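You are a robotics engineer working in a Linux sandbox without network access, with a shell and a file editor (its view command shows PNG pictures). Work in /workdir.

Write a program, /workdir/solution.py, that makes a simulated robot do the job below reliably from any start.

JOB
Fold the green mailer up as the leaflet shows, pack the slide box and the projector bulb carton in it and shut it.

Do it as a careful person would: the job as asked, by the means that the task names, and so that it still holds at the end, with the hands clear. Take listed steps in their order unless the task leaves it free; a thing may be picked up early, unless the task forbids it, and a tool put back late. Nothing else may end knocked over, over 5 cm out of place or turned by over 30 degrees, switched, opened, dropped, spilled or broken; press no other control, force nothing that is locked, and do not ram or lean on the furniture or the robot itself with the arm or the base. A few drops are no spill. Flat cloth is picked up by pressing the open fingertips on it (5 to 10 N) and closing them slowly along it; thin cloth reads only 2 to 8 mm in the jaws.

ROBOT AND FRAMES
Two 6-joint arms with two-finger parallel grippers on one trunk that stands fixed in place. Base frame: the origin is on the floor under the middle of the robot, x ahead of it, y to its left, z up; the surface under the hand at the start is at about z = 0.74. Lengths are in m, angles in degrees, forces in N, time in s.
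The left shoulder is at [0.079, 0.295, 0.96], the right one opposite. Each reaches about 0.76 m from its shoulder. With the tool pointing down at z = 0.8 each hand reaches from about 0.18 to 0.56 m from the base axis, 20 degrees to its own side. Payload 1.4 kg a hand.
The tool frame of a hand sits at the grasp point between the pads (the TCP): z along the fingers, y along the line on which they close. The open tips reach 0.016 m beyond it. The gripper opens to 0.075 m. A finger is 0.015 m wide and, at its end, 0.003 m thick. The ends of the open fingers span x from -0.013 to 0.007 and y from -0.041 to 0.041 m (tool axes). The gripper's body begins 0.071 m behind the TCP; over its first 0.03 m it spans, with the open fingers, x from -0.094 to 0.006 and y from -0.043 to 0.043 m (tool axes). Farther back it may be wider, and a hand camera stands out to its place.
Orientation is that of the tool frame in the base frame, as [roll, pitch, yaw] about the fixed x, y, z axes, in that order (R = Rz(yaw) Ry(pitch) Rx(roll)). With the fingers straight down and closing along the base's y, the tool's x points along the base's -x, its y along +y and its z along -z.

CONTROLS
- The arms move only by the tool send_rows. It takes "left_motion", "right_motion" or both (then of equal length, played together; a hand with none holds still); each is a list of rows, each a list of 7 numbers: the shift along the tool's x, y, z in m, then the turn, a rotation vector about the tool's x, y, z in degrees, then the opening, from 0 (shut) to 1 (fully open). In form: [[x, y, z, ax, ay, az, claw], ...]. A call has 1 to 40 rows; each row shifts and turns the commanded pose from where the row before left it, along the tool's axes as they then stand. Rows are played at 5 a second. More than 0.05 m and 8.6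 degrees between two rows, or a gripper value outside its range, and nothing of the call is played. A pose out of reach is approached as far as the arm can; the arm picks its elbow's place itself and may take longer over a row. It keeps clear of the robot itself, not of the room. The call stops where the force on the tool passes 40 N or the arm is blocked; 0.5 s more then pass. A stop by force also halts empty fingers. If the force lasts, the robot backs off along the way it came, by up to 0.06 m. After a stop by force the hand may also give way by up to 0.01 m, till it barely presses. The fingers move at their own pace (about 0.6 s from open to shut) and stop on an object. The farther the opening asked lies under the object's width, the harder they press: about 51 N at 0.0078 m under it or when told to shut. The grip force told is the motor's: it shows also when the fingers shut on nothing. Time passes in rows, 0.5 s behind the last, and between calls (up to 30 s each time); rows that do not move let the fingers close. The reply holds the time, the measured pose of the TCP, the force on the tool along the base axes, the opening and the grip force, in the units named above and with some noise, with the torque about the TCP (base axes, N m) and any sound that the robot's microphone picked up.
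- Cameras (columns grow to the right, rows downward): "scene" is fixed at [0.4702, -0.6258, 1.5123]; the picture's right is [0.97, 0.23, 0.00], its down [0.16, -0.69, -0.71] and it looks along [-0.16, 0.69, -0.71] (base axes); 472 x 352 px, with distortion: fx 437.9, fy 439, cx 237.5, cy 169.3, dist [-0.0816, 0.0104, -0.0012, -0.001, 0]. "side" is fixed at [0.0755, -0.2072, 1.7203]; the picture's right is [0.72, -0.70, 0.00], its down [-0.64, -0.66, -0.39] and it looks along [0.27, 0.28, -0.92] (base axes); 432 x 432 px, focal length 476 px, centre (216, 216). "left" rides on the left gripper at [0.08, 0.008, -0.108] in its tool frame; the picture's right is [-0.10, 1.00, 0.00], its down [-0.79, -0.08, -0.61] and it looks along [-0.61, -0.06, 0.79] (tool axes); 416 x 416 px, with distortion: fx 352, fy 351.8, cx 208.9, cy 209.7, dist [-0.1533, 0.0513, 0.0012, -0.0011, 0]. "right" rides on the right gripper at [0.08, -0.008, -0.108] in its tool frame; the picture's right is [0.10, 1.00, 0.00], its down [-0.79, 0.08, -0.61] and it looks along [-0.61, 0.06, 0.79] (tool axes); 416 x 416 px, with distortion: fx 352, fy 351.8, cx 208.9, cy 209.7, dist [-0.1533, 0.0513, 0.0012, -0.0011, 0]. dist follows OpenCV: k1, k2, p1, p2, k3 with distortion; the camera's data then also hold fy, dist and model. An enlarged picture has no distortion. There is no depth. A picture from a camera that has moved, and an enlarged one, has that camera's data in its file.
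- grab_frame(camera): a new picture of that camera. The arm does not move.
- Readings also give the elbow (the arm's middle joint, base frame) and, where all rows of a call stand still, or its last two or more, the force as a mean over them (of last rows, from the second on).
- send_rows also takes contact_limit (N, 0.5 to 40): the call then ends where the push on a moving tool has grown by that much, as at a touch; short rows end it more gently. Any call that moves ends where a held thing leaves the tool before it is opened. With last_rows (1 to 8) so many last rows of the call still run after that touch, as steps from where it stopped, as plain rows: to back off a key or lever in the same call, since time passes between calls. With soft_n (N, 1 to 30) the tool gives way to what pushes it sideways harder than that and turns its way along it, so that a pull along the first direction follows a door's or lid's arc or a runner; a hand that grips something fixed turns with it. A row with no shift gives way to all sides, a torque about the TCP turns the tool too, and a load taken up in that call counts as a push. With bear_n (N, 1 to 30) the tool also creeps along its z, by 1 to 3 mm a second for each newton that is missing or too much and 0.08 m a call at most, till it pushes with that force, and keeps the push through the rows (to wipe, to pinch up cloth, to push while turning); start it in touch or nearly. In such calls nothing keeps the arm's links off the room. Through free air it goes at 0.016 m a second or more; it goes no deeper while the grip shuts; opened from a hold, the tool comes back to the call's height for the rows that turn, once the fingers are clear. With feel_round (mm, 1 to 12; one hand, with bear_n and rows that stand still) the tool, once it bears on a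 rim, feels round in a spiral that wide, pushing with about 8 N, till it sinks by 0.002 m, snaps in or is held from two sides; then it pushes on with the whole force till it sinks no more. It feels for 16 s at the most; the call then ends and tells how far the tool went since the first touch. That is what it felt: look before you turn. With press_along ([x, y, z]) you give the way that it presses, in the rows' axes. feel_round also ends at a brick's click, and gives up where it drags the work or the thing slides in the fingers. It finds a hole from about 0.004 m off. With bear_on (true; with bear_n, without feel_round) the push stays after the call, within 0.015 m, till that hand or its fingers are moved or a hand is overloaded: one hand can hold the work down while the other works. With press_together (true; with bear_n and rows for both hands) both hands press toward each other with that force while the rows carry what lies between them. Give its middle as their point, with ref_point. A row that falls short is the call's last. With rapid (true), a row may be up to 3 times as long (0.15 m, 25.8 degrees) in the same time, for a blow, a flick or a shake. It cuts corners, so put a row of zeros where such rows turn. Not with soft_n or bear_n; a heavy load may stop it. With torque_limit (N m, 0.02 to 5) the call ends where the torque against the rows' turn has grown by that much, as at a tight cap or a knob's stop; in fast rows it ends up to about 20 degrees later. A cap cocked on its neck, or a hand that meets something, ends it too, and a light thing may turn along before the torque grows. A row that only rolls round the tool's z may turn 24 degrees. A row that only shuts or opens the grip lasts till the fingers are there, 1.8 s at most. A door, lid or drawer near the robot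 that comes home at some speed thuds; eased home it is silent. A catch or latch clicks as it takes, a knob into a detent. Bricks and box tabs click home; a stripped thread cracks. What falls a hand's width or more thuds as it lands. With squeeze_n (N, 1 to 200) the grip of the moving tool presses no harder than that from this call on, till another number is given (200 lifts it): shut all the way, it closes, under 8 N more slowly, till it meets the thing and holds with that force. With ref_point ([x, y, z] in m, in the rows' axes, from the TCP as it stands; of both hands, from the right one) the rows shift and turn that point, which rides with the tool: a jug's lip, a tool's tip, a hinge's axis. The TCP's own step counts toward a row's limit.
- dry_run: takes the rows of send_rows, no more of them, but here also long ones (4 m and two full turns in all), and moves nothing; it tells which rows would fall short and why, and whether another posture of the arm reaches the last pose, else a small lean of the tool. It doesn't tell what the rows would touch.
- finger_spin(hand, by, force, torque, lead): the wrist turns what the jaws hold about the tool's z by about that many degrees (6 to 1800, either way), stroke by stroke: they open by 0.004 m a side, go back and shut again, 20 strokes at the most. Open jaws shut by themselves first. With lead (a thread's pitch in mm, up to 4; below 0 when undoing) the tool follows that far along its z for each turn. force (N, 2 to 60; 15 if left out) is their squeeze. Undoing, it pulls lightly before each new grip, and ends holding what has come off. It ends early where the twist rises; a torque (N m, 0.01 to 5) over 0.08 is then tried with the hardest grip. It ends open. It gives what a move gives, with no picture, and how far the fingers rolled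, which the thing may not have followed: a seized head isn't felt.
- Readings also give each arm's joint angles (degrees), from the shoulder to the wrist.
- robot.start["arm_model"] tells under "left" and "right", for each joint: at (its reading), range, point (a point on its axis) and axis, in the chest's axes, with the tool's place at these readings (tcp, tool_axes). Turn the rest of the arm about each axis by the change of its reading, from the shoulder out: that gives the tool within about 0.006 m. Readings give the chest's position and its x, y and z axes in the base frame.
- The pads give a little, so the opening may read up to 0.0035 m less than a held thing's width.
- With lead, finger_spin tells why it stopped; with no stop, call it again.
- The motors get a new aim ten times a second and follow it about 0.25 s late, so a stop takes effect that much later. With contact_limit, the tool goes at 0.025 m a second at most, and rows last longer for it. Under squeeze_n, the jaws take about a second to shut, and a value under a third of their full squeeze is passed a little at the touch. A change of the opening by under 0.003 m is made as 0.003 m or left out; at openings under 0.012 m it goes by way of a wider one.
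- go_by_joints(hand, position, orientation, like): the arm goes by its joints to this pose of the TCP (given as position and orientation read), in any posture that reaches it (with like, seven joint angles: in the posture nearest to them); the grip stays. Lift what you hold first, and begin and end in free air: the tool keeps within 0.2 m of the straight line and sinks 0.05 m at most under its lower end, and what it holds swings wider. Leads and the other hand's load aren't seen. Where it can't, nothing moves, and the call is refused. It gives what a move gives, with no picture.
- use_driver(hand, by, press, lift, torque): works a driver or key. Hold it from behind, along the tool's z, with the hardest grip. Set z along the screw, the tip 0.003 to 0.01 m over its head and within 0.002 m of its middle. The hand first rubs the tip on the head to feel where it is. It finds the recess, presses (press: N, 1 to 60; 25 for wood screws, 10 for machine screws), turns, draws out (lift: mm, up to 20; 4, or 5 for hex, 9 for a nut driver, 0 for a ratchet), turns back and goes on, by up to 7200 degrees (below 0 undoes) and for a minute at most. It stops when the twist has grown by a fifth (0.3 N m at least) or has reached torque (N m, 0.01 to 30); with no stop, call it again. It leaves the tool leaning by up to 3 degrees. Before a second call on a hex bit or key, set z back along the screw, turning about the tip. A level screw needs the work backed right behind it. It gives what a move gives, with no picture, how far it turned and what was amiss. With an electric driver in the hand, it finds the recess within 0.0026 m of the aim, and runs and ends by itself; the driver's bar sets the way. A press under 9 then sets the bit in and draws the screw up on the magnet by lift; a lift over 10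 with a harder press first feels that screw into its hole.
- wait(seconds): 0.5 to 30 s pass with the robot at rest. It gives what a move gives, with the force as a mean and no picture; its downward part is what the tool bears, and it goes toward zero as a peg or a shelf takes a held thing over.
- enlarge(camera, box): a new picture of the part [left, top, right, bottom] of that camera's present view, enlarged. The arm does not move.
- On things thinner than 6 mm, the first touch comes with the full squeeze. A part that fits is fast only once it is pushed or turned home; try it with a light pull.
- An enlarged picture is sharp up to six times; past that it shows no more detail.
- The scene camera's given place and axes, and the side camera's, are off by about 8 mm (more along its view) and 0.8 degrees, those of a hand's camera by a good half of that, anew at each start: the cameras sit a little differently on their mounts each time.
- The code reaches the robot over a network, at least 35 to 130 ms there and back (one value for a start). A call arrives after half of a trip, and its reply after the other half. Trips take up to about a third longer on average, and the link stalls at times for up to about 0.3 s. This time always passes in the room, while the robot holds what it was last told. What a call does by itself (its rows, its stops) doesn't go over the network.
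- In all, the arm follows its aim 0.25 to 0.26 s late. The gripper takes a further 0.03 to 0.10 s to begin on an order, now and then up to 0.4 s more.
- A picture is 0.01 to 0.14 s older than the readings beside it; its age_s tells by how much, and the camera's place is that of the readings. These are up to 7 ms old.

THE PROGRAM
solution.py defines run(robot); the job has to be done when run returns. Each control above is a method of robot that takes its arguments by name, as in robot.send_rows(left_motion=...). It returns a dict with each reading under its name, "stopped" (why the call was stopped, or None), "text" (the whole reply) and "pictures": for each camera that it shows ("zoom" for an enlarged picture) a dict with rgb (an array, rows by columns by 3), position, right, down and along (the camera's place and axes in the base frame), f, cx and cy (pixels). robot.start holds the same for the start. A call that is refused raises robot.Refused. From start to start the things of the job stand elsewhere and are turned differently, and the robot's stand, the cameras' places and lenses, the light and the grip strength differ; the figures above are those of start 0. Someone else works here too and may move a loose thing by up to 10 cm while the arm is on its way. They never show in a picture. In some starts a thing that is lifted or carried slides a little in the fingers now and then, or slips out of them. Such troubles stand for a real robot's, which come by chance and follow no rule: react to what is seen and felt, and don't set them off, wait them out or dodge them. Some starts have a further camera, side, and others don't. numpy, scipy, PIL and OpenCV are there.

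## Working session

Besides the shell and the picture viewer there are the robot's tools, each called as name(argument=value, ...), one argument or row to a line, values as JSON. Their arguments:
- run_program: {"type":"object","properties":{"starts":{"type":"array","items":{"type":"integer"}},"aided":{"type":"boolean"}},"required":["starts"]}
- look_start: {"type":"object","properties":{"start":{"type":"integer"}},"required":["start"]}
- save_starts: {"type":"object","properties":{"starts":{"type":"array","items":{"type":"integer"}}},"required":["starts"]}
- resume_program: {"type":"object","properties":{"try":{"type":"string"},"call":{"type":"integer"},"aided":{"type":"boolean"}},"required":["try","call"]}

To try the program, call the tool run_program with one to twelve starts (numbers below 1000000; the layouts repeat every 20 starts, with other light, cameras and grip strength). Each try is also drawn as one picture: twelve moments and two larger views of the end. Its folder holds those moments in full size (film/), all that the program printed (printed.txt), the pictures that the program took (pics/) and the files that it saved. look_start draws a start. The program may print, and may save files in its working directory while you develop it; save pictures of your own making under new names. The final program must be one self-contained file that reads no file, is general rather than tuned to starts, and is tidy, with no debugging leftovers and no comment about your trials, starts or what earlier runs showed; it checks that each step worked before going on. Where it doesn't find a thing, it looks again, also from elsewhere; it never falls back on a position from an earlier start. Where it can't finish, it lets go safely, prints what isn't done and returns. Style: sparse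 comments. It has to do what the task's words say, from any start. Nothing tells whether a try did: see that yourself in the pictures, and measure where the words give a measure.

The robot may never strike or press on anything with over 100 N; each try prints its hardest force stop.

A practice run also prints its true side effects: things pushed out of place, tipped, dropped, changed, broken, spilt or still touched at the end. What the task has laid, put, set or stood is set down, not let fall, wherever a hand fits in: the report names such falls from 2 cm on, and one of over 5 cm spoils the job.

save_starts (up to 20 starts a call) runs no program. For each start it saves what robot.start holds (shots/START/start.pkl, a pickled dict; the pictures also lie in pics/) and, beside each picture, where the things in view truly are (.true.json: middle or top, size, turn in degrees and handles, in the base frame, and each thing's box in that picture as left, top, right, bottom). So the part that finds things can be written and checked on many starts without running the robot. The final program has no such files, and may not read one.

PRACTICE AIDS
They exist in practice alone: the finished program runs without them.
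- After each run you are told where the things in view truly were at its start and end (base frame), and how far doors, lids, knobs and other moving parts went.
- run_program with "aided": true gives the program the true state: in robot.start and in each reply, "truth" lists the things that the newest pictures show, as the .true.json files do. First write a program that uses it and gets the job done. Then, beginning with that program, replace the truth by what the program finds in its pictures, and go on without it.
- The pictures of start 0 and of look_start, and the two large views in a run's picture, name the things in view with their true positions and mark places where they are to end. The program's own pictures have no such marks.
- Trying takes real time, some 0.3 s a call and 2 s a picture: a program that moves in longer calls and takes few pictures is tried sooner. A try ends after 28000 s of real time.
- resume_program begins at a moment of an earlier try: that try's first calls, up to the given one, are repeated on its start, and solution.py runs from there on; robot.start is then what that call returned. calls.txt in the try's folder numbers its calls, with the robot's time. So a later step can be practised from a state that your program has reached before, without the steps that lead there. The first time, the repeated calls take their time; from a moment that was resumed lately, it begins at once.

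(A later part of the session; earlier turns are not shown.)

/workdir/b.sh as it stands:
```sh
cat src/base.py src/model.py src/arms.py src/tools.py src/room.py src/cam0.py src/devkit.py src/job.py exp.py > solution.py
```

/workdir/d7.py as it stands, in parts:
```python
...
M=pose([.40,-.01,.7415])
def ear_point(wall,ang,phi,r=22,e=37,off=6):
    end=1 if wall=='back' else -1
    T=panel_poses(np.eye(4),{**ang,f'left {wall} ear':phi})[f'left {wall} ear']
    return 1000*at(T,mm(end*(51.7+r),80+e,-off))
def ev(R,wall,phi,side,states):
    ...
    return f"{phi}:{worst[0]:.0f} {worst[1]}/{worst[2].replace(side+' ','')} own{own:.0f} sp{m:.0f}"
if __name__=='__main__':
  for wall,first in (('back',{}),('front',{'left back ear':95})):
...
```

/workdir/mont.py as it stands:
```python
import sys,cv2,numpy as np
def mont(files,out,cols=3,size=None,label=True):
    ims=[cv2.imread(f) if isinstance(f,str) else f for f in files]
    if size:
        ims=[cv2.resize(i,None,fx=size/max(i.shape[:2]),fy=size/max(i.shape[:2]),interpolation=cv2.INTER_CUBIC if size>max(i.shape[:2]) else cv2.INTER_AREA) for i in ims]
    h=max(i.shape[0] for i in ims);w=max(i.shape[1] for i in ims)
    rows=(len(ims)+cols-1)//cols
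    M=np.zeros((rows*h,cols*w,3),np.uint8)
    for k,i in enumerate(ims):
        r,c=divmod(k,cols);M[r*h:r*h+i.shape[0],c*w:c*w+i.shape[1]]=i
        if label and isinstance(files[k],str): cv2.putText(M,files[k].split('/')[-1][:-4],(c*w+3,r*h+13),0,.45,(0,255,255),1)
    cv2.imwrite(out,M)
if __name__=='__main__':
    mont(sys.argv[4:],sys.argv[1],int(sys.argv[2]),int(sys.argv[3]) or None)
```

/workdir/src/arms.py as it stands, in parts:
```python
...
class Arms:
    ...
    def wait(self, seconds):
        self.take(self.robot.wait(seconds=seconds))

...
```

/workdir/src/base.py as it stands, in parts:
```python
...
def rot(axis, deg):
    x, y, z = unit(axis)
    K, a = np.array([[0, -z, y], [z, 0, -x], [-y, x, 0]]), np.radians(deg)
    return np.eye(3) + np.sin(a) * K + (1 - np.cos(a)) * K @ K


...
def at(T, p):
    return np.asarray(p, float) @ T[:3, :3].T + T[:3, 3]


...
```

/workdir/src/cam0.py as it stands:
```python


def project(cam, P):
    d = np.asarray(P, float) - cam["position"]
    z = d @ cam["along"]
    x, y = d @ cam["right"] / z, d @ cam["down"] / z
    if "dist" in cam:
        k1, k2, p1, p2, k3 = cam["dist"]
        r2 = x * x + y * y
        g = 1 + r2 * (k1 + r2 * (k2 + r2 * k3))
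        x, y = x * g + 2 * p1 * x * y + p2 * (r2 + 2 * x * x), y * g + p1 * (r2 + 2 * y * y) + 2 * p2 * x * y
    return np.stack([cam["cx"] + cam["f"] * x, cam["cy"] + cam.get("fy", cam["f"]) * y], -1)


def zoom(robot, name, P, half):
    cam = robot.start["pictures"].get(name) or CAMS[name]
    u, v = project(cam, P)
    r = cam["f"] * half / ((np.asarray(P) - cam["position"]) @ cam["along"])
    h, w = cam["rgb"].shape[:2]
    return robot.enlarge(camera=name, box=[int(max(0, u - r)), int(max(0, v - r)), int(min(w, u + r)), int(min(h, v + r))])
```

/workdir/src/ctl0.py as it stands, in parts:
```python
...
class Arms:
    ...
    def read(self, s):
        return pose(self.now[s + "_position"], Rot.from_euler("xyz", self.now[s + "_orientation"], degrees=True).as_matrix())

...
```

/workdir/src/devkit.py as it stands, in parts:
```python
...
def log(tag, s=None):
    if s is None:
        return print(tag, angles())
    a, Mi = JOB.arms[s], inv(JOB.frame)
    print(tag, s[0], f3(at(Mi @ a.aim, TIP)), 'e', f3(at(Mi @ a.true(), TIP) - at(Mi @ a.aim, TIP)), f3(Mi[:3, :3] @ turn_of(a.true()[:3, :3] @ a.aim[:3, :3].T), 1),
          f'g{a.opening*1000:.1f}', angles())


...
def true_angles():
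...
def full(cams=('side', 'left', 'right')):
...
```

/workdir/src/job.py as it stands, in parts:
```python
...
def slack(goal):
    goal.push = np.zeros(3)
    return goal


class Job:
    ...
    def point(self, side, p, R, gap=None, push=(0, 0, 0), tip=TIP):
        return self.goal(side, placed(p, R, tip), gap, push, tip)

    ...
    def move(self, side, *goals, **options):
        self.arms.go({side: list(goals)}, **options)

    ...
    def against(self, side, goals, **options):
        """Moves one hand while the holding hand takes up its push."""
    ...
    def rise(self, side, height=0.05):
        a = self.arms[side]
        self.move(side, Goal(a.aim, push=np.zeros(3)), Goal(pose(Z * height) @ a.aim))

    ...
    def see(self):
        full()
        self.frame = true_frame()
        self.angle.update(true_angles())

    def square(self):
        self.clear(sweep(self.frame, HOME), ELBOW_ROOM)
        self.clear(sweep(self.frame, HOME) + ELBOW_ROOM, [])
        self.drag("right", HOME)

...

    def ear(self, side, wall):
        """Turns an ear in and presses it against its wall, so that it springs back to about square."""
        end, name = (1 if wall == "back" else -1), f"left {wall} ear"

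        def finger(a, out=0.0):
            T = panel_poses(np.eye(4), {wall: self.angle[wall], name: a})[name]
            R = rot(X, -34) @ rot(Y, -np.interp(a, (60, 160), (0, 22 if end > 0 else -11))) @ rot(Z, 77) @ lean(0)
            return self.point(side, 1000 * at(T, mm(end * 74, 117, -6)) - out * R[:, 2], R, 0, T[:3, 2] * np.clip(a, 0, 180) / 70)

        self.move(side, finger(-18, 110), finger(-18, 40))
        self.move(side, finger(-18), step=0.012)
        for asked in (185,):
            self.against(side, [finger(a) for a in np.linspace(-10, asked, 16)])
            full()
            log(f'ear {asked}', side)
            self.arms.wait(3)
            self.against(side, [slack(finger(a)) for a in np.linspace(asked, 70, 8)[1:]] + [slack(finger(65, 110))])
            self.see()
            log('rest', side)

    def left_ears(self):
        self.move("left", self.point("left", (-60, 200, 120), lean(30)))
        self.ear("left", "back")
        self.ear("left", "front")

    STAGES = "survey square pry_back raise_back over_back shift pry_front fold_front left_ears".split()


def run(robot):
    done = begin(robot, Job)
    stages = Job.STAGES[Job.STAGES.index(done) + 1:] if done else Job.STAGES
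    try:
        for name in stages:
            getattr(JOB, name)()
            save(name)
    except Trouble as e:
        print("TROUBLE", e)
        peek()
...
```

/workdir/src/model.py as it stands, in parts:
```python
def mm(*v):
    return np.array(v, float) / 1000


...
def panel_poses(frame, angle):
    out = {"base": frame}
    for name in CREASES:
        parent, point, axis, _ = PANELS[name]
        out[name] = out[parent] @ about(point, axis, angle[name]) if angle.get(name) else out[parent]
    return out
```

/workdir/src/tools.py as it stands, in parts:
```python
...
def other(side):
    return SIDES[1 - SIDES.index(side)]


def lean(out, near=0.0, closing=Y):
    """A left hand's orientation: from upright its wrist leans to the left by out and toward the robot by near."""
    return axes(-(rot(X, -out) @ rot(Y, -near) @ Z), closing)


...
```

```bash
cd /workdir; ls runs/056_start18/pics/*.png | tr '\n' ' '; python3 mont.py v/a.png 4 400 $(ls runs/056_start18/pics/*.png | sed -n '1,4p;9,12p')
```

```text
runs/056_start18/pics/162_side.png runs/056_start18/pics/163_left.png runs/056_start18/pics/164_right.png runs/056_start18/pics/165_zoom.png runs/056_start18/pics/169_side.png runs/056_start18/pics/170_left.png runs/056_start18/pics/171_right.png runs/056_start18/pics/172_zoom.png runs/056_start18/pics/176_side.png runs/056_start18/pics/177_left.png runs/056_start18/pics/178_right.png runs/056_start18/pics/179_zoom.png runs/056_start18/pics/183_side.png runs/056_start18/pics/184_left.png runs/056_start18/pics/185_right.png runs/056_start18/pics/186_zoom.png 
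```

View /workdir/v/a.png

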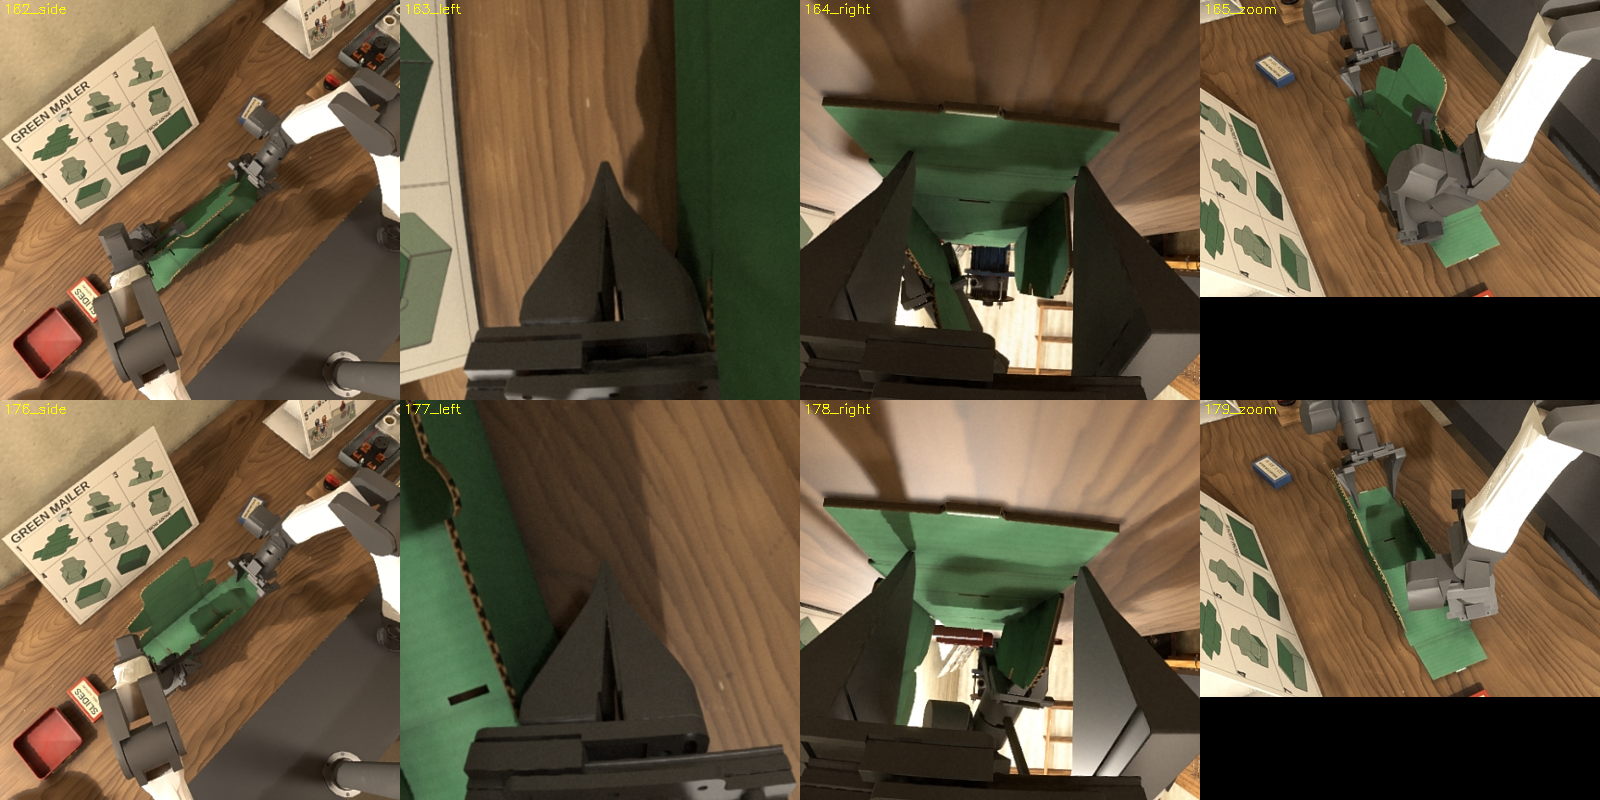

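```bash
cd /workdir; cat > exp.py <<'E'
def test(self):
    side, wall, end = "left", "front", -1
    name = "left front ear"
    self.move("left", self.point("left", (-60, 200, 120), lean(30)))
    def finger(a, out=0.0):
        T = panel_poses(np.eye(4), {wall: 88, name: a})[name]
        R = rot(X, -34) @ rot(Y, -np.interp(a, (30, 160), (25, -11))) @ rot(Z, 77) @ lean(0)
        return self.point(side, 1000 * at(T, mm(end * 64, 119, -6)) - out * R[:, 2], R, 0, T[:3, 2] * np.clip(a, 0, 180) / 70)
    self.move(side, finger(-18, 110), finger(-18, 40))
    self.move(side, finger(-18), step=0.012)
    for a in (0, 12, 24, 36, 48, 60, 75, 90, 110, 130, 150, 170, 190):
        self.against(side, [finger(a)])
        RB.grab_frame(camera='right')
        log(f'{a} F{self.arms[side].force}', side)
    full()
    self.against(side, [slack(finger(a)) for a in np.linspace(190, 70, 8)[1:]] + [slack(finger(65, 110))])
    self.see()
    log('rest', side)
Job.test = test
Job.STAGES = "fold_front test".split()
E
sh b.sh
```

```text
(no output)
```

resume_program(
  try="055_start18",
  call=123,
  aided=true,
)

```text
start 18: the program ran to its end; ended at 243 s after 39 calls; force stops 0; side effects: ml box right inner is still touched; picture: runs/057_start18/film.png
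truly, at the start (base frame, m): green mailer middle [0.336, -0.103, 0.741], turned -91.0 degrees; slide box middle [0.49, 0.253, 0.749], turned -8.0 degrees; green mailer inside top [0.34, -0.103, 0.743], turned -91.0 degrees; projector bulb carton middle [0.543, -0.367, 0.749], turned -74.0 degrees; pump strainer middle [0.375, 0.65, 0.904], turned -90.0 degrees; pump housing middle [0.384, 0.642, 0.869], turned -90.0 degrees; pump gasket middle [0.375, 0.65, 0.841], turned -90.0 degrees; scrap tray middle [0.45, 0.415, 0.754], turned -90.0 degrees; worn impeller middle [0.27, 0.46, 0.753], turned -90.0 degrees; pump motor middle [0.375, 0.65, 0.828], turned -90.0 degrees; knurled panel nut middle [0.26, -0.551, 0.755], turned -90.0 degrees; knurled panel nut middle [0.26, -0.609, 0.755], turned -90.0 degrees; cartridge fuse middle [0.321, -0.58, 0.761], turned -90.0 degrees; cartridge fuse middle [0.369, -0.58, 0.761], turned -90.0 degrees; fuse parts board middle [0.35, -0.58, 0.752], turned -90.0 degrees; main plug middle [0.44, -0.58, 0.772], turned -90.0 degrees
truly, at the end (base frame, m): green mailer middle [0.403, -0.009, 0.742], turned -92.0 degrees; slide box middle [0.461, 0.286, 0.749], turned -1.0 degrees; green mailer inside top [0.407, -0.009, 0.743], turned -92.0 degrees; projector bulb carton middle [0.543, -0.367, 0.749], turned -74.0 degrees; green mailer right inner wall middle [0.397, -0.196, 0.741], turned to 0.7 degrees (shut 90.0, open 0.0); green mailer right wall top middle [0.398, -0.161, 0.741], turned to -0.7 degrees (shut 90.0, open 0.0); green mailer right outer wall middle [0.399, -0.125, 0.742], turned to -0.0 degrees (shut 90.0, open 0.0); green mailer right front ear middle [0.337, -0.109, 0.77], turned to -0.8 degrees (shut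 90.0, open 0.0); green mailer left front ear middle [0.363, 0.078, 0.778], turned to 75.7 degrees (shut 90.0, open 0.0); green mailer right back ear middle [0.465, -0.114, 0.77], turned to -0.7 degrees (shut 90.0, open 0.0); green mailer left wall top middle [0.408, 0.143, 0.742], turned to -0.0 degrees (shut 90.0, open 0.0); green mailer left inner wall middle [0.409, 0.178, 0.742], turned to 0.0 degrees (shut 90.0, open 0.0); green mailer left outer wall middle [0.407, 0.107, 0.742], turned to 0.0 degrees (shut 90.0, open 0.0); green mailer left back ear middle [0.471, 0.092, 0.77], turned to -0.7 degrees (shut 90.0, open 0.0); green mailer right lid wing middle [0.5, -0.108, 0.845], turned to 0.1 degrees (shut 90.0, open 0.0); green mailer left lid wing middle [0.507, 0.084, 0.845], turned to -1.2 degrees (shut 90.0, open 0.0)
truly, parts that move: green mailer right inner wall turns from 90 (shut) to 0 (open) degrees: 0.7 at the start, 0.7 to 0.7 on the way, 0.7 at the end; green mailer right wall top turns from 90 (shut) to 0 (open) degrees: -0.6 at the start, -0.7 to -0.6 on the way, -0.7 at the end; green mailer right outer wall turns from 90 (shut) to 0 (open) degrees: -0 at the start, -0 to -0 on the way, -0 at the end; green mailer right front ear turns from 90 (shut) to 0 (open) degrees: -0.8 at the start, -0.8 to -0.8 on the way, -0.8 at the end; green mailer front wall turns from 90 (shut) to 0 (open) degrees: 85.1 at the start, 59.6 to 89.3 on the way, 59.6 at the end; green mailer right back ear turns from 90 (shut) to 0 (open) degrees: -0.7 at the start, -0.7 to -0.7 on the way, -0.7 at the end; green mailer right lid wing turns from 90 (shut) to 0 (open) degrees: 0.1 at the start, 0.1 to 0.1 on the way, 0.1 at the end; green mailer left front ear turns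 from 90 (shut) to 0 (open) degrees: -0.8 at the start, -0.8 to 172 on the way, 75.7 at the end
0 F[-1.4 -2.   0.9] l [-58 119 12] e [-1 0 -1] [0 0 -0] g0.0 fr=85 Lbaea=-1 Lfrea=-1 Rbaea=-1 Rfrea=-1 Rin=1 Rto=-1 | [0.403, -0.009, 0.742] y-2 t0
12 F[ 0.4 -0.6 -1.1] l [-50 119 12] e [-3 -0 -1] [0 0 -0] g0.0 fr=85 Lbaea=-1 Lfrea=6 Rbaea=-1 Rfrea=-1 Rin=1 Rto=-1 | [0.403, -0.009, 0.742] y-2 t0
24 F[-2.3  0.1  1.9] l [-42 118 13] e [-7 0 -2] [0 1 -0] g0.0 fr=86 Lbaea=-1 Lfrea=12 Rbaea=-1 Rfrea=-1 Rin=1 Rto=-1 | [0.403, -0.009, 0.742] y-2 t0
36 F[-2.3  0.2  0.3] l [-34 115 13] e [-10 1 -4] [0 2 -1] g0.0 ba=65 fr=89 Lbaea=-1 Lfrea=21 Rbaea=-1 Rfrea=-1 Rin=1 Rto=-1 | [0.403, -0.009, 0.742] y-2 t0
48 F[-5.   0.   1.8] l [-27 111 13] e [-10 2 -5] [0 2 -0] g0.0 ba=65 fr=89 Lbaea=-1 Lfrea=40 Rbaea=-1 Rfrea=-1 Rin=1 Rto=-1 | [0.403, -0.009, 0.742] y-2 t0
60 F[-3.1  0.9  1.3] l [-21 105 13] e [-9 1 -4] [0 2 -0] g0.0 ba=65 fr=89 Lbaea=-1 Lfrea=59 Rbaea=-1 Rfrea=-1 Rin=1 Rto=-1 | [0.403, -0.009, 0.742] y-2 t0
75 F[-1.   1.6 -2. ] l [-16 96 14] e [-1 1 1] [-0 -0 0] g0.0 ba=65 fr=87 Lbaea=-1 Lfrea=82 Rbaea=-1 Rfrea=-1 Rin=1 Rto=-1 | [0.403, -0.009, 0.742] y-2 t0
90 F[-3.8  2.2  2.9] l [-13 86 14] e [0 -1 3] [-0 -0 -0] g0.0 ba=65 fr=84 Lbaea=-1 Lfrea=99 Rbaea=-1 Rfrea=-1 Rin=1 Rto=-1 | [0.403, -0.009, 0.742] y-2 t0
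110 F[-4.7  1.   1.9] l [-13 72 14] e [-2 -1 2] [-1 0 -0] g0.0 ba=65 fr=81 Lbaea=-1 Lfrea=117 Rbaea=-1 Rfrea=-1 Rin=1 Rto=-1 | [0.403, -0.009, 0.742] y-2 t0
130 F[-1.3  1.  -1.3] l [-18 60 13] e [-6 -2 2] [-1 1 -1] g0.0 ba=65 fr=79 Lbaea=-1 Lfrea=138 Rbaea=-1 Rfrea=-1 Rin=1 Rto=-1 | [0.403, -0.009, 0.742] y-2 t0
150 F[-3.3  0.5  2.1] l [-27 49 13] e [-10 -1 1] [-0 2 -1] g0.0 ba=65 fr=76 Lbaea=-1 Lfrea=156 Rbaea=-1 Rfrea=-1 Rin=1 Rto=-1 | [0.403, -0.009, 0.742] y-2 t0
170 F[ 3.3  1.1 -1.1] l [-39 43 13] e [-10 1 1] [0 2 -1] g0.0 ba=65 fr=72 Lbaea=-1 Lfrea=172 Rbaea=-1 Rfrea=-1 Rin=1 Rto=-1 | [0.403, -0.009, 0.742] y-2 t0
190 F[4.2 1.  1.3] l [-53 41 12] e [-1 2 3] [-0 1 0] g0.0 ba=65 fr=60 Lbaea=-1 Lfrea=172 Rbaea=-1 Rfrea=-1 Rin=1 Rto=-1 | [0.403, -0.009, 0.742] y-2 t0
rest l [-48 161 101] e [-0 1 2] [-0 -0 -0] g0.0 Lbaea=-1 Lfrea=76 Lliwi=-1 Rbaea=-1 Rfrea=-1 Rin=1 Rto=-1 | [0.403, -0.009, 0.742] y-2 t0
== test done at call 162, t=243
```

```bash
cd /workdir; cat > exp.py <<'E'
def test2(self):
    side, wall, end = "left", "front", -1
    name = "left front ear"
    def finger(a, out=0.0, w=75):
        T = panel_poses(np.eye(4), {wall: w, name: a})[name]
        R = rot(X, -34) @ rot(Y, -np.interp(a, (30, 160), (25, -11))) @ rot(Z, 77) @ lean(0)
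        return self.point(side, 1000 * at(T, mm(end * 64, 119, -6)) - out * R[:, 2], R, 0, T[:3, 2] * np.clip(a, 0, 180) / 60)
    def look(tag):
        RB.grab_frame(camera='right'); print(tag, {k: round(v, 1) for k, v in true_angles().items() if k in ('front', name)})
    self.move(side, finger(50, 40), finger(50))
    for mx, hold, n in ((120, .5, 20), (165, .5, 40), (165, .5, 4), (165, 20, 40), (165, .5, 40), (165, 20, 4)):
        self.against(side, [finger(a) for a in np.linspace(60, mx, 8)])
        look('  max')
        self.arms.wait(hold)
        self.against(side, [slack(finger(a)) for a in np.linspace(mx, 55, n + 1)[1:]])
        look(f'{mx} hold {hold} rows {n}')
        self.arms.wait(10)
        look('  later')
Job.test2 = test2
Job.STAGES = "test test2".split()
E
sh b.sh
```

```text
(no output)
```

resume_program(
  try="057_start18",
  call=162,
  aided=true,
)

```text
start 18: the program ran to its end; ended at 408 s after 44 calls; force stops 0; side effects: ml box right inner is still touched; picture: runs/058_start18/film.png
truly, at the start (base frame, m): green mailer middle [0.336, -0.103, 0.741], turned -91.0 degrees; slide box middle [0.49, 0.253, 0.749], turned -8.0 degrees; green mailer inside top [0.34, -0.103, 0.743], turned -91.0 degrees; projector bulb carton middle [0.543, -0.367, 0.749], turned -74.0 degrees; pump strainer middle [0.375, 0.65, 0.904], turned -90.0 degrees; pump housing middle [0.384, 0.642, 0.869], turned -90.0 degrees; pump gasket middle [0.375, 0.65, 0.841], turned -90.0 degrees; scrap tray middle [0.45, 0.415, 0.754], turned -90.0 degrees; worn impeller middle [0.27, 0.46, 0.753], turned -90.0 degrees; pump motor middle [0.375, 0.65, 0.828], turned -90.0 degrees; knurled panel nut middle [0.26, -0.551,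 0.755], turned -90.0 degrees; knurled panel nut middle [0.26, -0.609, 0.755], turned -90.0 degrees; cartridge fuse middle [0.321, -0.58, 0.761], turned -90.0 degrees; cartridge fuse middle [0.369, -0.58, 0.761], turned -90.0 degrees; fuse parts board middle [0.35, -0.58, 0.752], turned -90.0 degrees; main plug middle [0.44, -0.58, 0.772], turned -90.0 degrees
truly, at the end (base frame, m): green mailer middle [0.403, -0.009, 0.742], turned -92.0 degrees; slide box middle [0.461, 0.286, 0.749], turned -1.0 degrees; green mailer inside top [0.407, -0.009, 0.743], turned -92.0 degrees; projector bulb carton middle [0.543, -0.367, 0.749], turned -74.0 degrees; green mailer right inner wall middle [0.397, -0.196, 0.741], turned to 0.7 degrees (shut 90.0, open 0.0); green mailer left front ear middle [0.362, 0.067, 0.778], turned to 103.6 degrees (shut 90.0, open 0.0); green mailer right wall top middle [0.398, -0.161, 0.741], turned to -0.6 degrees (shut 90.0, open 0.0); green mailer left outer wall middle [0.406, 0.107, 0.742], turned to 0.0 degrees (shut 90.0, open 0.0); green mailer left wall top middle [0.407, 0.143, 0.742], turned to -0.0 degrees (shut 90.0, open 0.0); green mailer right outer wall middle [0.399, -0.125, 0.741], turned to -0.0 degrees (shut 90.0, open 0.0); green mailer left inner wall middle [0.408, 0.178, 0.742], turned to 0.0 degrees (shut 90.0, open 0.0); green mailer left back ear middle [0.47, 0.092, 0.77], turned to -0.6 degrees (shut 90.0, open 0.0); green mailer right front ear middle [0.336, -0.11, 0.77], turned to -0.7 degrees (shut 90.0, open 0.0); green mailer right back ear middle [0.464, -0.113, 0.77], turned to -0.6 degrees (shut 90.0, open 0.0); green mailer front wall middle [0.339, -0.007, 0.771], turned to 68.4 degrees (shut 90.0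, open 0.0); green mailer back wall middle [0.468, -0.011, 0.771], turned to 65.0 degrees (shut 90.0, open 0.0)
truly, parts that move: green mailer right inner wall turns from 90 (shut) to 0 (open) degrees: 0.7 at the start, 0.7 to 0.7 on the way, 0.7 at the end; green mailer right wall top turns from 90 (shut) to 0 (open) degrees: -0.6 at the start, -0.7 to -0.6 on the way, -0.6 at the end; green mailer right outer wall turns from 90 (shut) to 0 (open) degrees: -0 at the start, -0 to -0 on the way, -0 at the end; green mailer right front ear turns from 90 (shut) to 0 (open) degrees: -0.8 at the start, -0.8 to -0.7 on the way, -0.7 at the end; green mailer front wall turns from 90 (shut) to 0 (open) degrees: 85.1 at the start, 59.6 to 89.3 on the way, 68.4 at the end; green mailer right back ear turns from 90 (shut) to 0 (open) degrees: -0.7 at the start, -0.7 to -0.6 on the way, -0.6 at the end; green mailer right lid wing turns from 90 (shut) to 0 (open) degrees: 0.1 at the start, 0.1 to 0.1 on the way, 0.1 at the end; green mailer left front ear turns from 90 (shut) to 0 (open) degrees: -0.8 at the start, -0.8 to 172 on the way, 103.6 at the end
  max {'left front ear': 130.6, 'front': 68.5}
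120 hold 0.5 rows 20 {'left front ear': 95.4, 'front': 68.5}
  later {'left front ear': 95.4, 'front': 68.5}
  max {'left front ear': 172.0, 'front': 67.2}
165 hold 0.5 rows 40 {'left front ear': 99.6, 'front': 68.4}
  later {'left front ear': 99.6, 'front': 68.4}
  max {'left front ear': 172.0, 'front': 66.9}
165 hold 0.5 rows 4 {'left front ear': 101.6, 'front': 68.4}
  later {'left front ear': 101.6, 'front': 68.4}
  max {'left front ear': 172.0, 'front': 67.6}
165 hold 20 rows 40 {'left front ear': 103.6, 'front': 68.4}
  later {'left front ear': 103.5, 'front': 68.4}
  max {'left front ear': 172.0, 'front': 67.4}
165 hold 0.5 rows 40 {'left front ear': 103.6, 'front': 68.4}
  later {'left front ear': 103.5, 'front': 68.4}
  max {'left front ear': 172.0, 'front': 68.3}
165 hold 20 rows 4 {'left front ear': 103.6, 'front': 68.4}
  later {'left front ear': 103.6, 'front': 68.4}
== test2 done at call 206, t=408
```

```bash
cd /workdir
cat > d8.py <<'E'
exec(open('/workdir/d7.py').read().split("if __name__")[0].replace("r=22,e=37","r=12,e=39"))
S=[{'back':68,'front':72},{'back':86,'front':85}]
for out,yaws,tilts in ((34,(77,77,77,77),(-25,-22,0,22)),(38,(70,70,77,77),(-25,-22,0,22)),(42,(60,60,70,77),(-25,-22,0,20)),(34,(20,45,77,77),(-12,-12,0,22)),(42,(20,45,70,77),(-12,-12,0,20))):
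    print(out,yaws,tilts)
    for phi in (-15,10,30,45,60,90,120,150,170):
        near=np.interp(phi,(0,45,100,160),tilts); yaw=np.interp(phi,(0,45,100,160),yaws)
        R=rot(X,-out)@rot(Y,-near)@rot(Z,yaw)@lean(0)
        print('  ',ev(R,'back',phi,'left',S),end='')
    print()
E
OMP_NUM_THREADS=1 python3 d8.py
```

```text
34 (77, 77, 77, 77) (-25, -22, 0, 22)
   -15:-11 finger/table own1 sp-1   10:-5 finger/table own3 sp9   30:-2 finger/table own5 sp17   45:-1 finger/table own5 sp22   60:4 finger/table own5 sp36   90:3 rail/wing own5 sp28   120:7 rail/wing own5 sp16   150:8 rail/wing own6 sp7   170:2 rail/wing own4 sp5
38 (70, 70, 77, 77) (-25, -22, 0, 22)
   -15:-19 finger/table own1 sp-10   10:-12 finger/table own3 sp7   30:-9 finger/table own5 sp15   45:-8 finger/table own6 sp21   60:-2 finger/table own6 sp36   90:3 finger/table own6 sp30   120:4 finger/table own6 sp16   150:2 finger/table own6 sp6   170:0 finger/table own4 sp4
42 (60, 60, 70, 77) (-25, -22, 0, 20)
   -15:-25 finger/table own0 sp-16   10:-18 finger/table own3 sp3   30:-15 finger/table own6 sp13   45:-14 finger/table own7 sp19   60:-10 finger/table own7 sp35   90:-4 finger/table own7 sp39   120:-3 finger/table own6 sp21   150:-5 finger/table own6 sp7   170:-7 finger/table own3 sp4
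34 (20, 45, 77, 77) (-12, -12, 0, 22)
   -15:1 tip/table own-3 sp25   10:3 rail/wing own1 sp30   30:5 rail/wing own3 sp35   45:7 rail/wing own5 sp38   60:6 rail/wing own5 sp48   90:1 rail/wing own5 sp32   120:7 rail/wing own5 sp16   150:8 rail/wing own6 sp7   170:2 rail/wing own4 sp5
42 (20, 45, 70, 77) (-12, -12, 0, 20)
   -15:1 tip/table own-3 sp26   10:4 rail/table own1 sp31   30:0 rail/table own4 sp36   45:-3 finger/table own6 sp40   60:-2 finger/table own6 sp45   90:-3 finger/table own7 sp40   120:-3 finger/table own6 sp21   150:-5 finger/table own6 sp7   170:-7 finger/table own3 sp4
```

```bash
cd /workdir; python3 - <<'E'
s=open('src/job.py').read()
a=s.index('    def ear(self'); b=s.index('    STAGES = ')
s=s[:a]+'''    def ear(self, side, wall):
        """Turns an ear in and presses it against its wall, so that it springs back to about square.
        Only the fingertip touches it, low down, as the wall would give otherwise."""
        end, name = (1 if wall == "back" else -1), f"left {wall} ear"
        tilts, yaws = ((-12, -12, 0, 21), (20, 45, 75, 75)) if wall == "back" else ((25, 23, 6, -11), (77,) * 4)

        def finger(a, out=0.0):
            T = panel_poses(np.eye(4), {wall: 84, name: a})[name]
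            tilt, yaw = (np.interp(a, (0, 45, 100, 160), k) for k in (tilts, yaws))
            R = rot(X, -34) @ rot(Y, -tilt) @ rot(Z, yaw) @ lean(0)
            return self.point(side, 1000 * at(T, mm(end * 64, 119, -6)) - out * R[:, 2], R, 0, T[:3, 2] * np.clip(a + 40, 0, 150) / 55 * (a > 0))

        self.move(side, finger(-20, 110), finger(-20, 40))
        self.move(side, finger(-20), step=0.012)
        for asked in (168,):
            self.against(side, [finger(a) for a in np.linspace(-10, asked, 20)])
            RB.grab_frame(camera=other(side))
            log(f'ear {asked}', side)
            self.arms.wait(2)
            self.against(side, [slack(finger(a)) for a in np.linspace(asked, 70, 12)[1:]] + [slack(finger(65, 110))])
            self.see()
            log('rest', side)

    def left_ears(self):
        self.move("left", self.point("left", (-60, 200, 120), lean(30)))
        self.ear("left", "back")
        self.ear("left", "front")

    def right_ears(self):
        self.rise("right", 0.1)
        self.hold("left", -10, 170, lean(42, 0, X), 0.07)
        self.see()
        self.move("right", self.point("right", (-20, 200, 120), lean(30)))
        self.ear("right", "back")
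        self.ear("right", "front")

'''+s[b:]
s=s.replace('fold_front left_ears"','fold_front left_ears right_ears"')
open('src/job.py','w').write(s)
E
: > exp.py; sh b.sh; python3 -c "import solution"
```

```text
(no output)
```

resume_program(
  try="055_start18",
  call=123,
  aided=true,
)

```text
start 18: the program ran to its end; ended at 299 s after 52 calls; force stops 0; side effects: ml box left inner is still touched; picture: runs/059_start18/film.png
truly, at the start (base frame, m): green mailer middle [0.336, -0.103, 0.741], turned -91.0 degrees; slide box middle [0.49, 0.253, 0.749], turned -8.0 degrees; green mailer inside top [0.34, -0.103, 0.743], turned -91.0 degrees; projector bulb carton middle [0.543, -0.367, 0.749], turned -74.0 degrees; pump strainer middle [0.375, 0.65, 0.904], turned -90.0 degrees; pump housing middle [0.384, 0.642, 0.869], turned -90.0 degrees; pump gasket middle [0.375, 0.65, 0.841], turned -90.0 degrees; scrap tray middle [0.45, 0.415, 0.754], turned -90.0 degrees; worn impeller middle [0.27, 0.46, 0.753], turned -90.0 degrees; pump motor middle [0.375, 0.65, 0.828], turned -90.0 degrees; knurled panel nut middle [0.26, -0.551, 0.755], turned -90.0 degrees; knurled panel nut middle [0.26, -0.609, 0.755], turned -90.0 degrees; cartridge fuse middle [0.321, -0.58, 0.761], turned -90.0 degrees; cartridge fuse middle [0.369, -0.58, 0.761], turned -90.0 degrees; fuse parts board middle [0.35, -0.58, 0.752], turned -90.0 degrees; main plug middle [0.44, -0.58, 0.772], turned -90.0 degrees
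truly, at the end (base frame, m): green mailer middle [0.407, -0.009, 0.742], turned -93.0 degrees; slide box middle [0.461, 0.286, 0.749], turned -1.0 degrees; green mailer inside top [0.411, -0.01, 0.743], turned -93.0 degrees; projector bulb carton middle [0.543, -0.367, 0.749], turned -74.0 degrees; green mailer left inner wall middle [0.415, 0.177, 0.741], turned to 0.9 degrees (shut 90.0, open 0.0); green mailer left wall top middle [0.414, 0.142, 0.741], turned to -0.8 degrees (shut 90.0, open 0.0); green mailer left outer wall middle [0.412, 0.107, 0.742], turned to -0.0 degrees (shut 90.0, open 0.0); green mailer left front ear middle [0.369, 0.069, 0.778], turned to 97.9 degrees (shut 90.0, open 0.0); green mailer left back ear middle [0.455, 0.066, 0.779], turned to 97.4 degrees (shut 90.0, open 0.0); green mailer right front ear middle [0.363, -0.084, 0.778], turned to 97.7 degrees (shut 90.0, open 0.0); green mailer right inner wall middle [0.399, -0.196, 0.742], turned to 0.8 degrees (shut 90.0, open 0.0); green mailer right wall top middle [0.401, -0.161, 0.742], turned to -0.2 degrees (shut 90.0, open 0.0); green mailer right outer wall middle [0.402, -0.125, 0.742], turned to 0.3 degrees (shut 90.0, open 0.0); green mailer left lid wing middle [0.511, 0.082, 0.845], turned to -0.0 degrees (shut 90.0, open 0.0); green mailer right back ear middle [0.464, -0.114, 0.771], turned to 9.8 degrees (shut 90.0, open 0.0); green mailer right lid wing middle [0.503, -0.11, 0.845], turned to 0.1 degrees (shut 90.0, open 0.0)
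truly, parts that move: green mailer right inner wall turns from 90 (shut) to 0 (open) degrees: 0.7 at the start, 0.6 to 0.8 on the way, 0.8 at the end; green mailer right wall top turns from 90 (shut) to 0 (open) degrees: -0.6 at the start, -0.7 to -0.2 on the way, -0.2 at the end; green mailer right outer wall turns from 90 (shut) to 0 (open) degrees: -0 at the start, -0 to 0.4 on the way, 0.3 at the end; green mailer right front ear turns from 90 (shut) to 0 (open) degrees: -0.8 at the start, -0.8 to 172 on the way, 97.7 at the end; green mailer front wall turns from 90 (shut) to 0 (open) degrees: 85.1 at the start, 67.3 to 85.1 on the way, 69.6 at the end; green mailer right back ear turns from 90 (shut) to 0 (open) degrees: -0.7 at the start, -0.7 to 9.8 on the way, 9.8 at the end; green mailer right lid wing turns from 90 (shut) to 0 (open) degrees: 0.1 at the start, 0.1 to 0.1 on the way, 0.1 at the end; green mailer left front ear turns from 90 (shut) to 0 (open) degrees: -0.8 at the start, -0.8 to 172 on the way, 97.9 at the end
~5 ear 168 l [39 43 14] e [12 1 10] [-1 -2 1] g0.0 ba=58 fr=85 Lbaea=172 Lfrea=-1 Rbaea=-1 Rfrea=-1 Rin=1 Rto=-1 | [0.403, -0.009, 0.742] y-2 t0
rest l [35 163 106] e [-1 2 1] [0 -0 -0] g0.0 Lbaea=98 Lfrea=-1 Rbaea=-1 Rfrea=-1 Rin=1 Rto=-1 | [0.403, -0.009, 0.742] y-2 t0
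ear 168 l [-39 43 14] e [-9 1 2] [-0 2 -0] g0.0 ba=63 fr=67 Lbaea=97 Lfrea=172 Rbaea=-1 Rfrea=-1 Rin=1 | [0.406, -0.01, 0.742] y-3 t0
rest l [-58 161 103] e [-2 0 2] [-0 -0 -0] g0.0 Lbaea=97 Lfrea=98 Rbaea=-1 Rfrea=-1 Rin=1 | [0.406, -0.01, 0.742] y-3 t0
== left_ears done at call 145, t=252
~1 ear 168 r [39 -43 14] e [15 -0 10] [0 -3 -1] g0.0 ba=66 Lbaea=97 Lfrea=98 Lin=1 Lto=-1 Rbaea=10 Rfrea=-1 | [0.406, -0.01, 0.742] y-3 t0
rest r [35 -163 106] e [0 1 -0] [0 0 0] g0.0 Lbaea=97 Lfrea=98 Lin=1 Lto=-1 Rbaea=10 Rfrea=-1 Rin=1 | [0.406, -0.01, 0.742] y-3 t0
ear 168 r [-39 -43 14] e [-7 -1 -0] [-0 2 0] g0.0 ba=65 fr=70 Lbaea=97 Lfrea=98 Lin=1 Lto=-1 Rbaea=10 Rfrea=172 Rin=1 | [0.407, -0.009, 0.742] y-2 t0
rest r [-53 -162 103] e [-2 0 -0] [0 0 0] g0.0 Lbaea=97 Lfrea=98 Lin=1 Lto=-1 Rbaea=10 Rfrea=98 Rin=1 | [0.407, -0.009, 0.742] y-3 t0
== right_ears done at call 175, t=299
```

```bash
cd /workdir; python3 - <<'E'
s=open('src/job.py').read()
s=s.replace("mm(end * 64, 119, -6)","mm(end * 64, 113, -6)").replace("for asked in (168,):","for asked in (163 - 3 * end,):").replace("0, 150) / 55 *","0, 150) / 50 *")
s=s.replace('''        self.move(side, finger(-20), step=0.012)
''','''        self.move(side, finger(-20), step=0.012)
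        full()
''')
s=s.replace("finger(-20","finger(-24")
open('src/job.py','w').write(s)
E
sh b.sh
```

```text
(no output)
```

resume_program(
  try="059_start18",
  call=145,
  aided=true,
)

```text
start 18: the program ran to its end; ended at 300 s after 38 calls; force stops 0; side effects: ml box left inner is still touched; picture: runs/060_start18/film.png
truly, at the start (base frame, m): green mailer middle [0.336, -0.103, 0.741], turned -91.0 degrees; slide box middle [0.49, 0.253, 0.749], turned -8.0 degrees; green mailer inside top [0.34, -0.103, 0.743], turned -91.0 degrees; projector bulb carton middle [0.543, -0.367, 0.749], turned -74.0 degrees; pump strainer middle [0.375, 0.65, 0.904], turned -90.0 degrees; pump housing middle [0.384, 0.642, 0.869], turned -90.0 degrees; pump gasket middle [0.375, 0.65, 0.841], turned -90.0 degrees; scrap tray middle [0.45, 0.415, 0.754], turned -90.0 degrees; worn impeller middle [0.27, 0.46, 0.753], turned -90.0 degrees; pump motor middle [0.375, 0.65, 0.828], turned -90.0 degrees; knurled panel nut middle [0.26, -0.551, 0.755], turned -90.0 degrees; knurled panel nut middle [0.26, -0.609, 0.755], turned -90.0 degrees; cartridge fuse middle [0.321, -0.58, 0.761], turned -90.0 degrees; cartridge fuse middle [0.369, -0.58, 0.761], turned -90.0 degrees; fuse parts board middle [0.35, -0.58, 0.752], turned -90.0 degrees; main plug middle [0.44, -0.58, 0.772], turned -90.0 degrees
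truly, at the end (base frame, m): green mailer middle [0.416, -0.007, 0.742], turned -89.0 degrees; slide box middle [0.461, 0.286, 0.749], turned -1.0 degrees; green mailer inside top [0.42, -0.007, 0.743], turned -89.0 degrees; projector bulb carton middle [0.543, -0.367, 0.749], turned -74.0 degrees; green mailer left inner wall middle [0.414, 0.18, 0.741], turned to 0.9 degrees (shut 90.0, open 0.0); green mailer left wall top middle [0.414, 0.145, 0.741], turned to -0.8 degrees (shut 90.0, open 0.0); green mailer left outer wall middle [0.415, 0.109, 0.742], turned to -0.0 degrees (shut 90.0, open 0.0); green mailer left front ear middle [0.373, 0.069, 0.779], turned to 97.8 degrees (shut 90.0, open 0.0); green mailer left back ear middle [0.462, 0.071, 0.78], turned to 97.4 degrees (shut 90.0, open 0.0); green mailer right front ear middle [0.376, -0.084, 0.779], turned to 97.6 degrees (shut 90.0, open 0.0); green mailer right wall top middle [0.419, -0.159, 0.742], turned to -0.5 degrees (shut 90.0, open 0.0); green mailer right inner wall middle [0.419, -0.194, 0.742], turned to 0.6 degrees (shut 90.0, open 0.0); green mailer right outer wall middle [0.418, -0.123, 0.742], turned to 0.1 degrees (shut 90.0, open 0.0); green mailer left lid wing middle [0.521, 0.091, 0.842], turned to -0.0 degrees (shut 90.0, open 0.0); green mailer right back ear middle [0.466, -0.095, 0.779], turned to 67.8 degrees (shut 90.0, open 0.0); green mailer front wall middle [0.353, -0.008, 0.771], turned to 68.7 degrees (shut 90.0, open 0.0)
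truly, parts that move: green mailer right inner wall turns from 90 (shut) to 0 (open) degrees: 0.7 at the start, 0.6 to 0.8 on the way, 0.6 at the end; green mailer right wall top turns from 90 (shut) to 0 (open) degrees: -0.6 at the start, -0.7 to -0.5 on the way, -0.5 at the end; green mailer right outer wall turns from 90 (shut) to 0 (open) degrees: -0 at the start, -1.9 to 0.1 on the way, 0.1 at the end; green mailer right front ear turns from 90 (shut) to 0 (open) degrees: -0.8 at the start, -0.8 to 172 on the way, 97.6 at the end; green mailer front wall turns from 90 (shut) to 0 (open) degrees: 85.1 at the start, 67.3 to 85.1 on the way, 68.7 at the end; green mailer right back ear turns from 90 (shut) to 0 (open) degrees: -0.7 at the start, -0.7 to 122.5 on the way, 67.8 at the end; green mailer right lid wing turns from 90 (shut) to 0 (open) degrees: 0.1 at the start, 0.1 to 0.1 on the way, 0.1 at the end; green mailer left front ear turns from 90 (shut) to 0 (open) degrees: -0.8 at the start, -0.8 to 172 on the way, 97.8 at the end
~1 ear 160 r [36 -51 14] e [8 -0 3] [0 -2 -0] g0.0 ba=47 fr=69 Lbaea=97 Lfrea=98 Lin=1 Lou=2 Lto=-1 Rbaea=122 Rfrea=-1 Rou=-2 | [0.415, -0.007, 0.744] y0 t2
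rest r [19 -166 105] e [-0 0 -0] [-0 0 -0] g0.0 Lbaea=97 Lfrea=98 Lin=1 Lto=-1 Rbaea=68 Rfrea=-1 | [0.416, -0.007, 0.742] y1 t0
ear 166 r [-39 -49 14] e [-10 0 -0] [-0 2 1] g0.0 ba=62 fr=69 Lbaea=97 Lfrea=98 Lin=1 Lto=-1 Rbaea=68 Rfrea=172 | [0.416, -0.007, 0.742] y1 t0
rest r [-58 -158 102] e [-1 1 1] [0 0 0] g0.0 fr=69 Lbaea=97 Lfrea=98 Lin=1 Lto=-1 Rbaea=68 Rfrea=98 | [0.416, -0.007, 0.742] y1 t0
== right_ears done at call 183, t=300
```

```bash
cd /workdir; python3 - <<'E'
s=open('src/job.py').read()
s=s.replace("{wall: 84, name: a}","{wall: 73, name: a}").replace("1000 * at(T, mm(end * 64, 113, -6)) - out * R[:, 2]","np.maximum(1000 * at(T, mm(end * (62 + 7 * np.sin(np.radians(a))), 113, -6)), (-99, 0, 9)) - out * R[:, 2]")
s=s.replace('''        self.move(side, finger(-24), step=0.012)
        full()
''','''        self.move(side, finger(-24), step=0.012)
''').replace("(163 - 3 * end,)","(160,)")
open('src/job.py','w').write(s)
E
sh b.sh
```

```text
(no output)
```

resume_program(
  try="055_start18",
  call=123,
  aided=true,
)

```text
start 18: the program ran to its end; ended at 299 s after 52 calls; force stops 0; side effects: ml box left inner is still touched; picture: runs/061_start18/film.png
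truly, at the start (base frame, m): green mailer middle [0.336, -0.103, 0.741], turned -91.0 degrees; slide box middle [0.49, 0.253, 0.749], turned -8.0 degrees; green mailer inside top [0.34, -0.103, 0.743], turned -91.0 degrees; projector bulb carton middle [0.543, -0.367, 0.749], turned -74.0 degrees; pump strainer middle [0.375, 0.65, 0.904], turned -90.0 degrees; pump housing middle [0.384, 0.642, 0.869], turned -90.0 degrees; pump gasket middle [0.375, 0.65, 0.841], turned -90.0 degrees; scrap tray middle [0.45, 0.415, 0.754], turned -90.0 degrees; worn impeller middle [0.27, 0.46, 0.753], turned -90.0 degrees; pump motor middle [0.375, 0.65, 0.828], turned -90.0 degrees; knurled panel nut middle [0.26, -0.551, 0.755], turned -90.0 degrees; knurled panel nut middle [0.26, -0.609, 0.755], turned -90.0 degrees; cartridge fuse middle [0.321, -0.58, 0.761], turned -90.0 degrees; cartridge fuse middle [0.369, -0.58, 0.761], turned -90.0 degrees; fuse parts board middle [0.35, -0.58, 0.752], turned -90.0 degrees; main plug middle [0.44, -0.58, 0.772], turned -90.0 degrees
truly, at the end (base frame, m): green mailer middle [0.417, -0.007, 0.742], turned -90.0 degrees; slide box middle [0.461, 0.286, 0.749], turned -1.0 degrees; green mailer inside top [0.421, -0.007, 0.743], turned -90.0 degrees; projector bulb carton middle [0.543, -0.367, 0.749], turned -74.0 degrees; green mailer left inner wall middle [0.417, 0.18, 0.741], turned to 0.8 degrees (shut 90.0, open 0.0); green mailer left wall top middle [0.417, 0.145, 0.741], turned to -0.7 degrees (shut 90.0, open 0.0); green mailer left outer wall middle [0.417, 0.109, 0.741], turned to -0.0 degrees (shut 90.0, open 0.0); green mailer left front ear middle [0.365, 0.095, 0.773], turned to 4.9 degrees (shut 90.0, open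 0.0); green mailer left back ear middle [0.478, 0.095, 0.771], turned to 10.4 degrees (shut 90.0, open 0.0); green mailer right front ear middle [0.366, -0.11, 0.773], turned to 6.4 degrees (shut 90.0, open 0.0); green mailer right wall top middle [0.418, -0.159, 0.742], turned to 1.0 degrees (shut 90.0, open 0.0); green mailer right inner wall middle [0.418, -0.194, 0.743], turned to 1.1 degrees (shut 90.0, open 0.0); green mailer left lid wing middle [0.518, 0.089, 0.845], turned to 1.3 degrees (shut 90.0, open 0.0); green mailer right outer wall middle [0.418, -0.123, 0.742], turned to -0.0 degrees (shut 90.0, open 0.0); green mailer right back ear middle [0.462, -0.088, 0.779], turned to 87.2 degrees (shut 90.0, open 0.0); green mailer front wall middle [0.363, -0.007, 0.774], turned to 85.1 degrees (shut 90.0, open 0.0)
truly, parts that move: green mailer right inner wall turns from 90 (shut) to 0 (open) degrees: 0.7 at the start, 0.6 to 1.1 on the way, 1.1 at the end; green mailer right wall top turns from 90 (shut) to 0 (open) degrees: -0.6 at the start, -0.7 to 1.8 on the way, 1 at the end; green mailer right outer wall turns from 90 (shut) to 0 (open) degrees: -0 at the start, -1.3 to 2.5 on the way, -0 at the end; green mailer right front ear turns from 90 (shut) to 0 (open) degrees: -0.8 at the start, -0.8 to 11.7 on the way, 6.4 at the end; green mailer front wall turns from 90 (shut) to 0 (open) degrees: 85.1 at the start, 84.8 to 123.9 on the way, 85.1 at the end; green mailer right back ear turns from 90 (shut) to 0 (open) degrees: -0.7 at the start, -2.3 to 154.5 on the way, 87.2 at the end; green mailer right lid wing turns from 90 (shut) to 0 (open) degrees: 0.1 at the start, 0.1 to 0.1 on the way, 0.1 at the end; green mailer left front ear turns from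 90 (shut) to 0 (open) degrees: -0.8 at the start, -0.8 to 7.1 on the way, 4.9 at the end
~5 ear 160 l [39 51 17] e [25 10 12] [-0 -4 3] g0.0 ba=119 Lbaea=11 Lliwi=-1 Lou=-5 Rbaea=-2 Rfrea=-1 Rin=1 Rou=2 Rto=2 | [0.402, -0.009, 0.752] y-1 t5
rest l [61 156 114] e [-1 1 -0] [-0 0 0] g0.0 Lbaea=10 Lin=1 Lliwi=1 Lto=1 Rbaea=-1 Rfrea=-1 Rin=1 Rto=-1 | [0.395, -0.007, 0.742] y1 t0
ear 160 l [-39 51 17] e [-27 8 -1] [2 6 -0] g0.0 ba=81 fr=124 Lbaea=10 Lfrea=7 Lin=1 Lou=-3 Lto=2 Rbaea=-1 Rfrea=-1 Rou=1 | [0.401, -0.008, 0.743] y-1 t1
rest l [-86 154 111] e [0 1 1] [-0 -0 -0] g0.0 Lbaea=10 Lfrea=5 Lin=1 Lliwi=1 Lto=1 Rbaea=-1 Rfrea=-1 | [0.408, -0.008, 0.742] y-3 t0
== left_ears done at call 145, t=252
~1 ear 160 r [39 -51 17] e [12 0 7] [0 -2 -1] g0.0 ba=57 Lbaea=10 Lfrea=5 Lin=1 Lto=-1 Rbaea=154 Rfrea=-1 | [0.409, -0.008, 0.742] y-3 t0
rest r [44 -161 114] e [-0 1 -1] [-0 -0 -0] g0.0 Lbaea=10 Lfrea=5 Lin=1 Lliwi=1 Lto=-1 Rbaea=87 Rfrea=-1 | [0.409, -0.007, 0.742] y-3 t0
ear 160 r [-39 -51 17] e [-27 -7 -4] [-2 6 1] g0.0 ba=64 fr=106 Lbaea=10 Lfrea=5 Lin=1 Lto=-1 Rbaea=87 Rfrea=12 Rou=-1 Rto=1 | [0.413, -0.007, 0.742] y-1 t0
rest r [-79 -155 111] e [-2 1 0] [-0 0 0] g0.0 fr=85 Lbaea=10 Lfrea=5 Lin=1 Lliwi=1 Lto=-1 Rbaea=87 Rfrea=6 Rin=1 Rto=1 | [0.418, -0.007, 0.742] y0 t0
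== right_ears done at call 175, t=299
```

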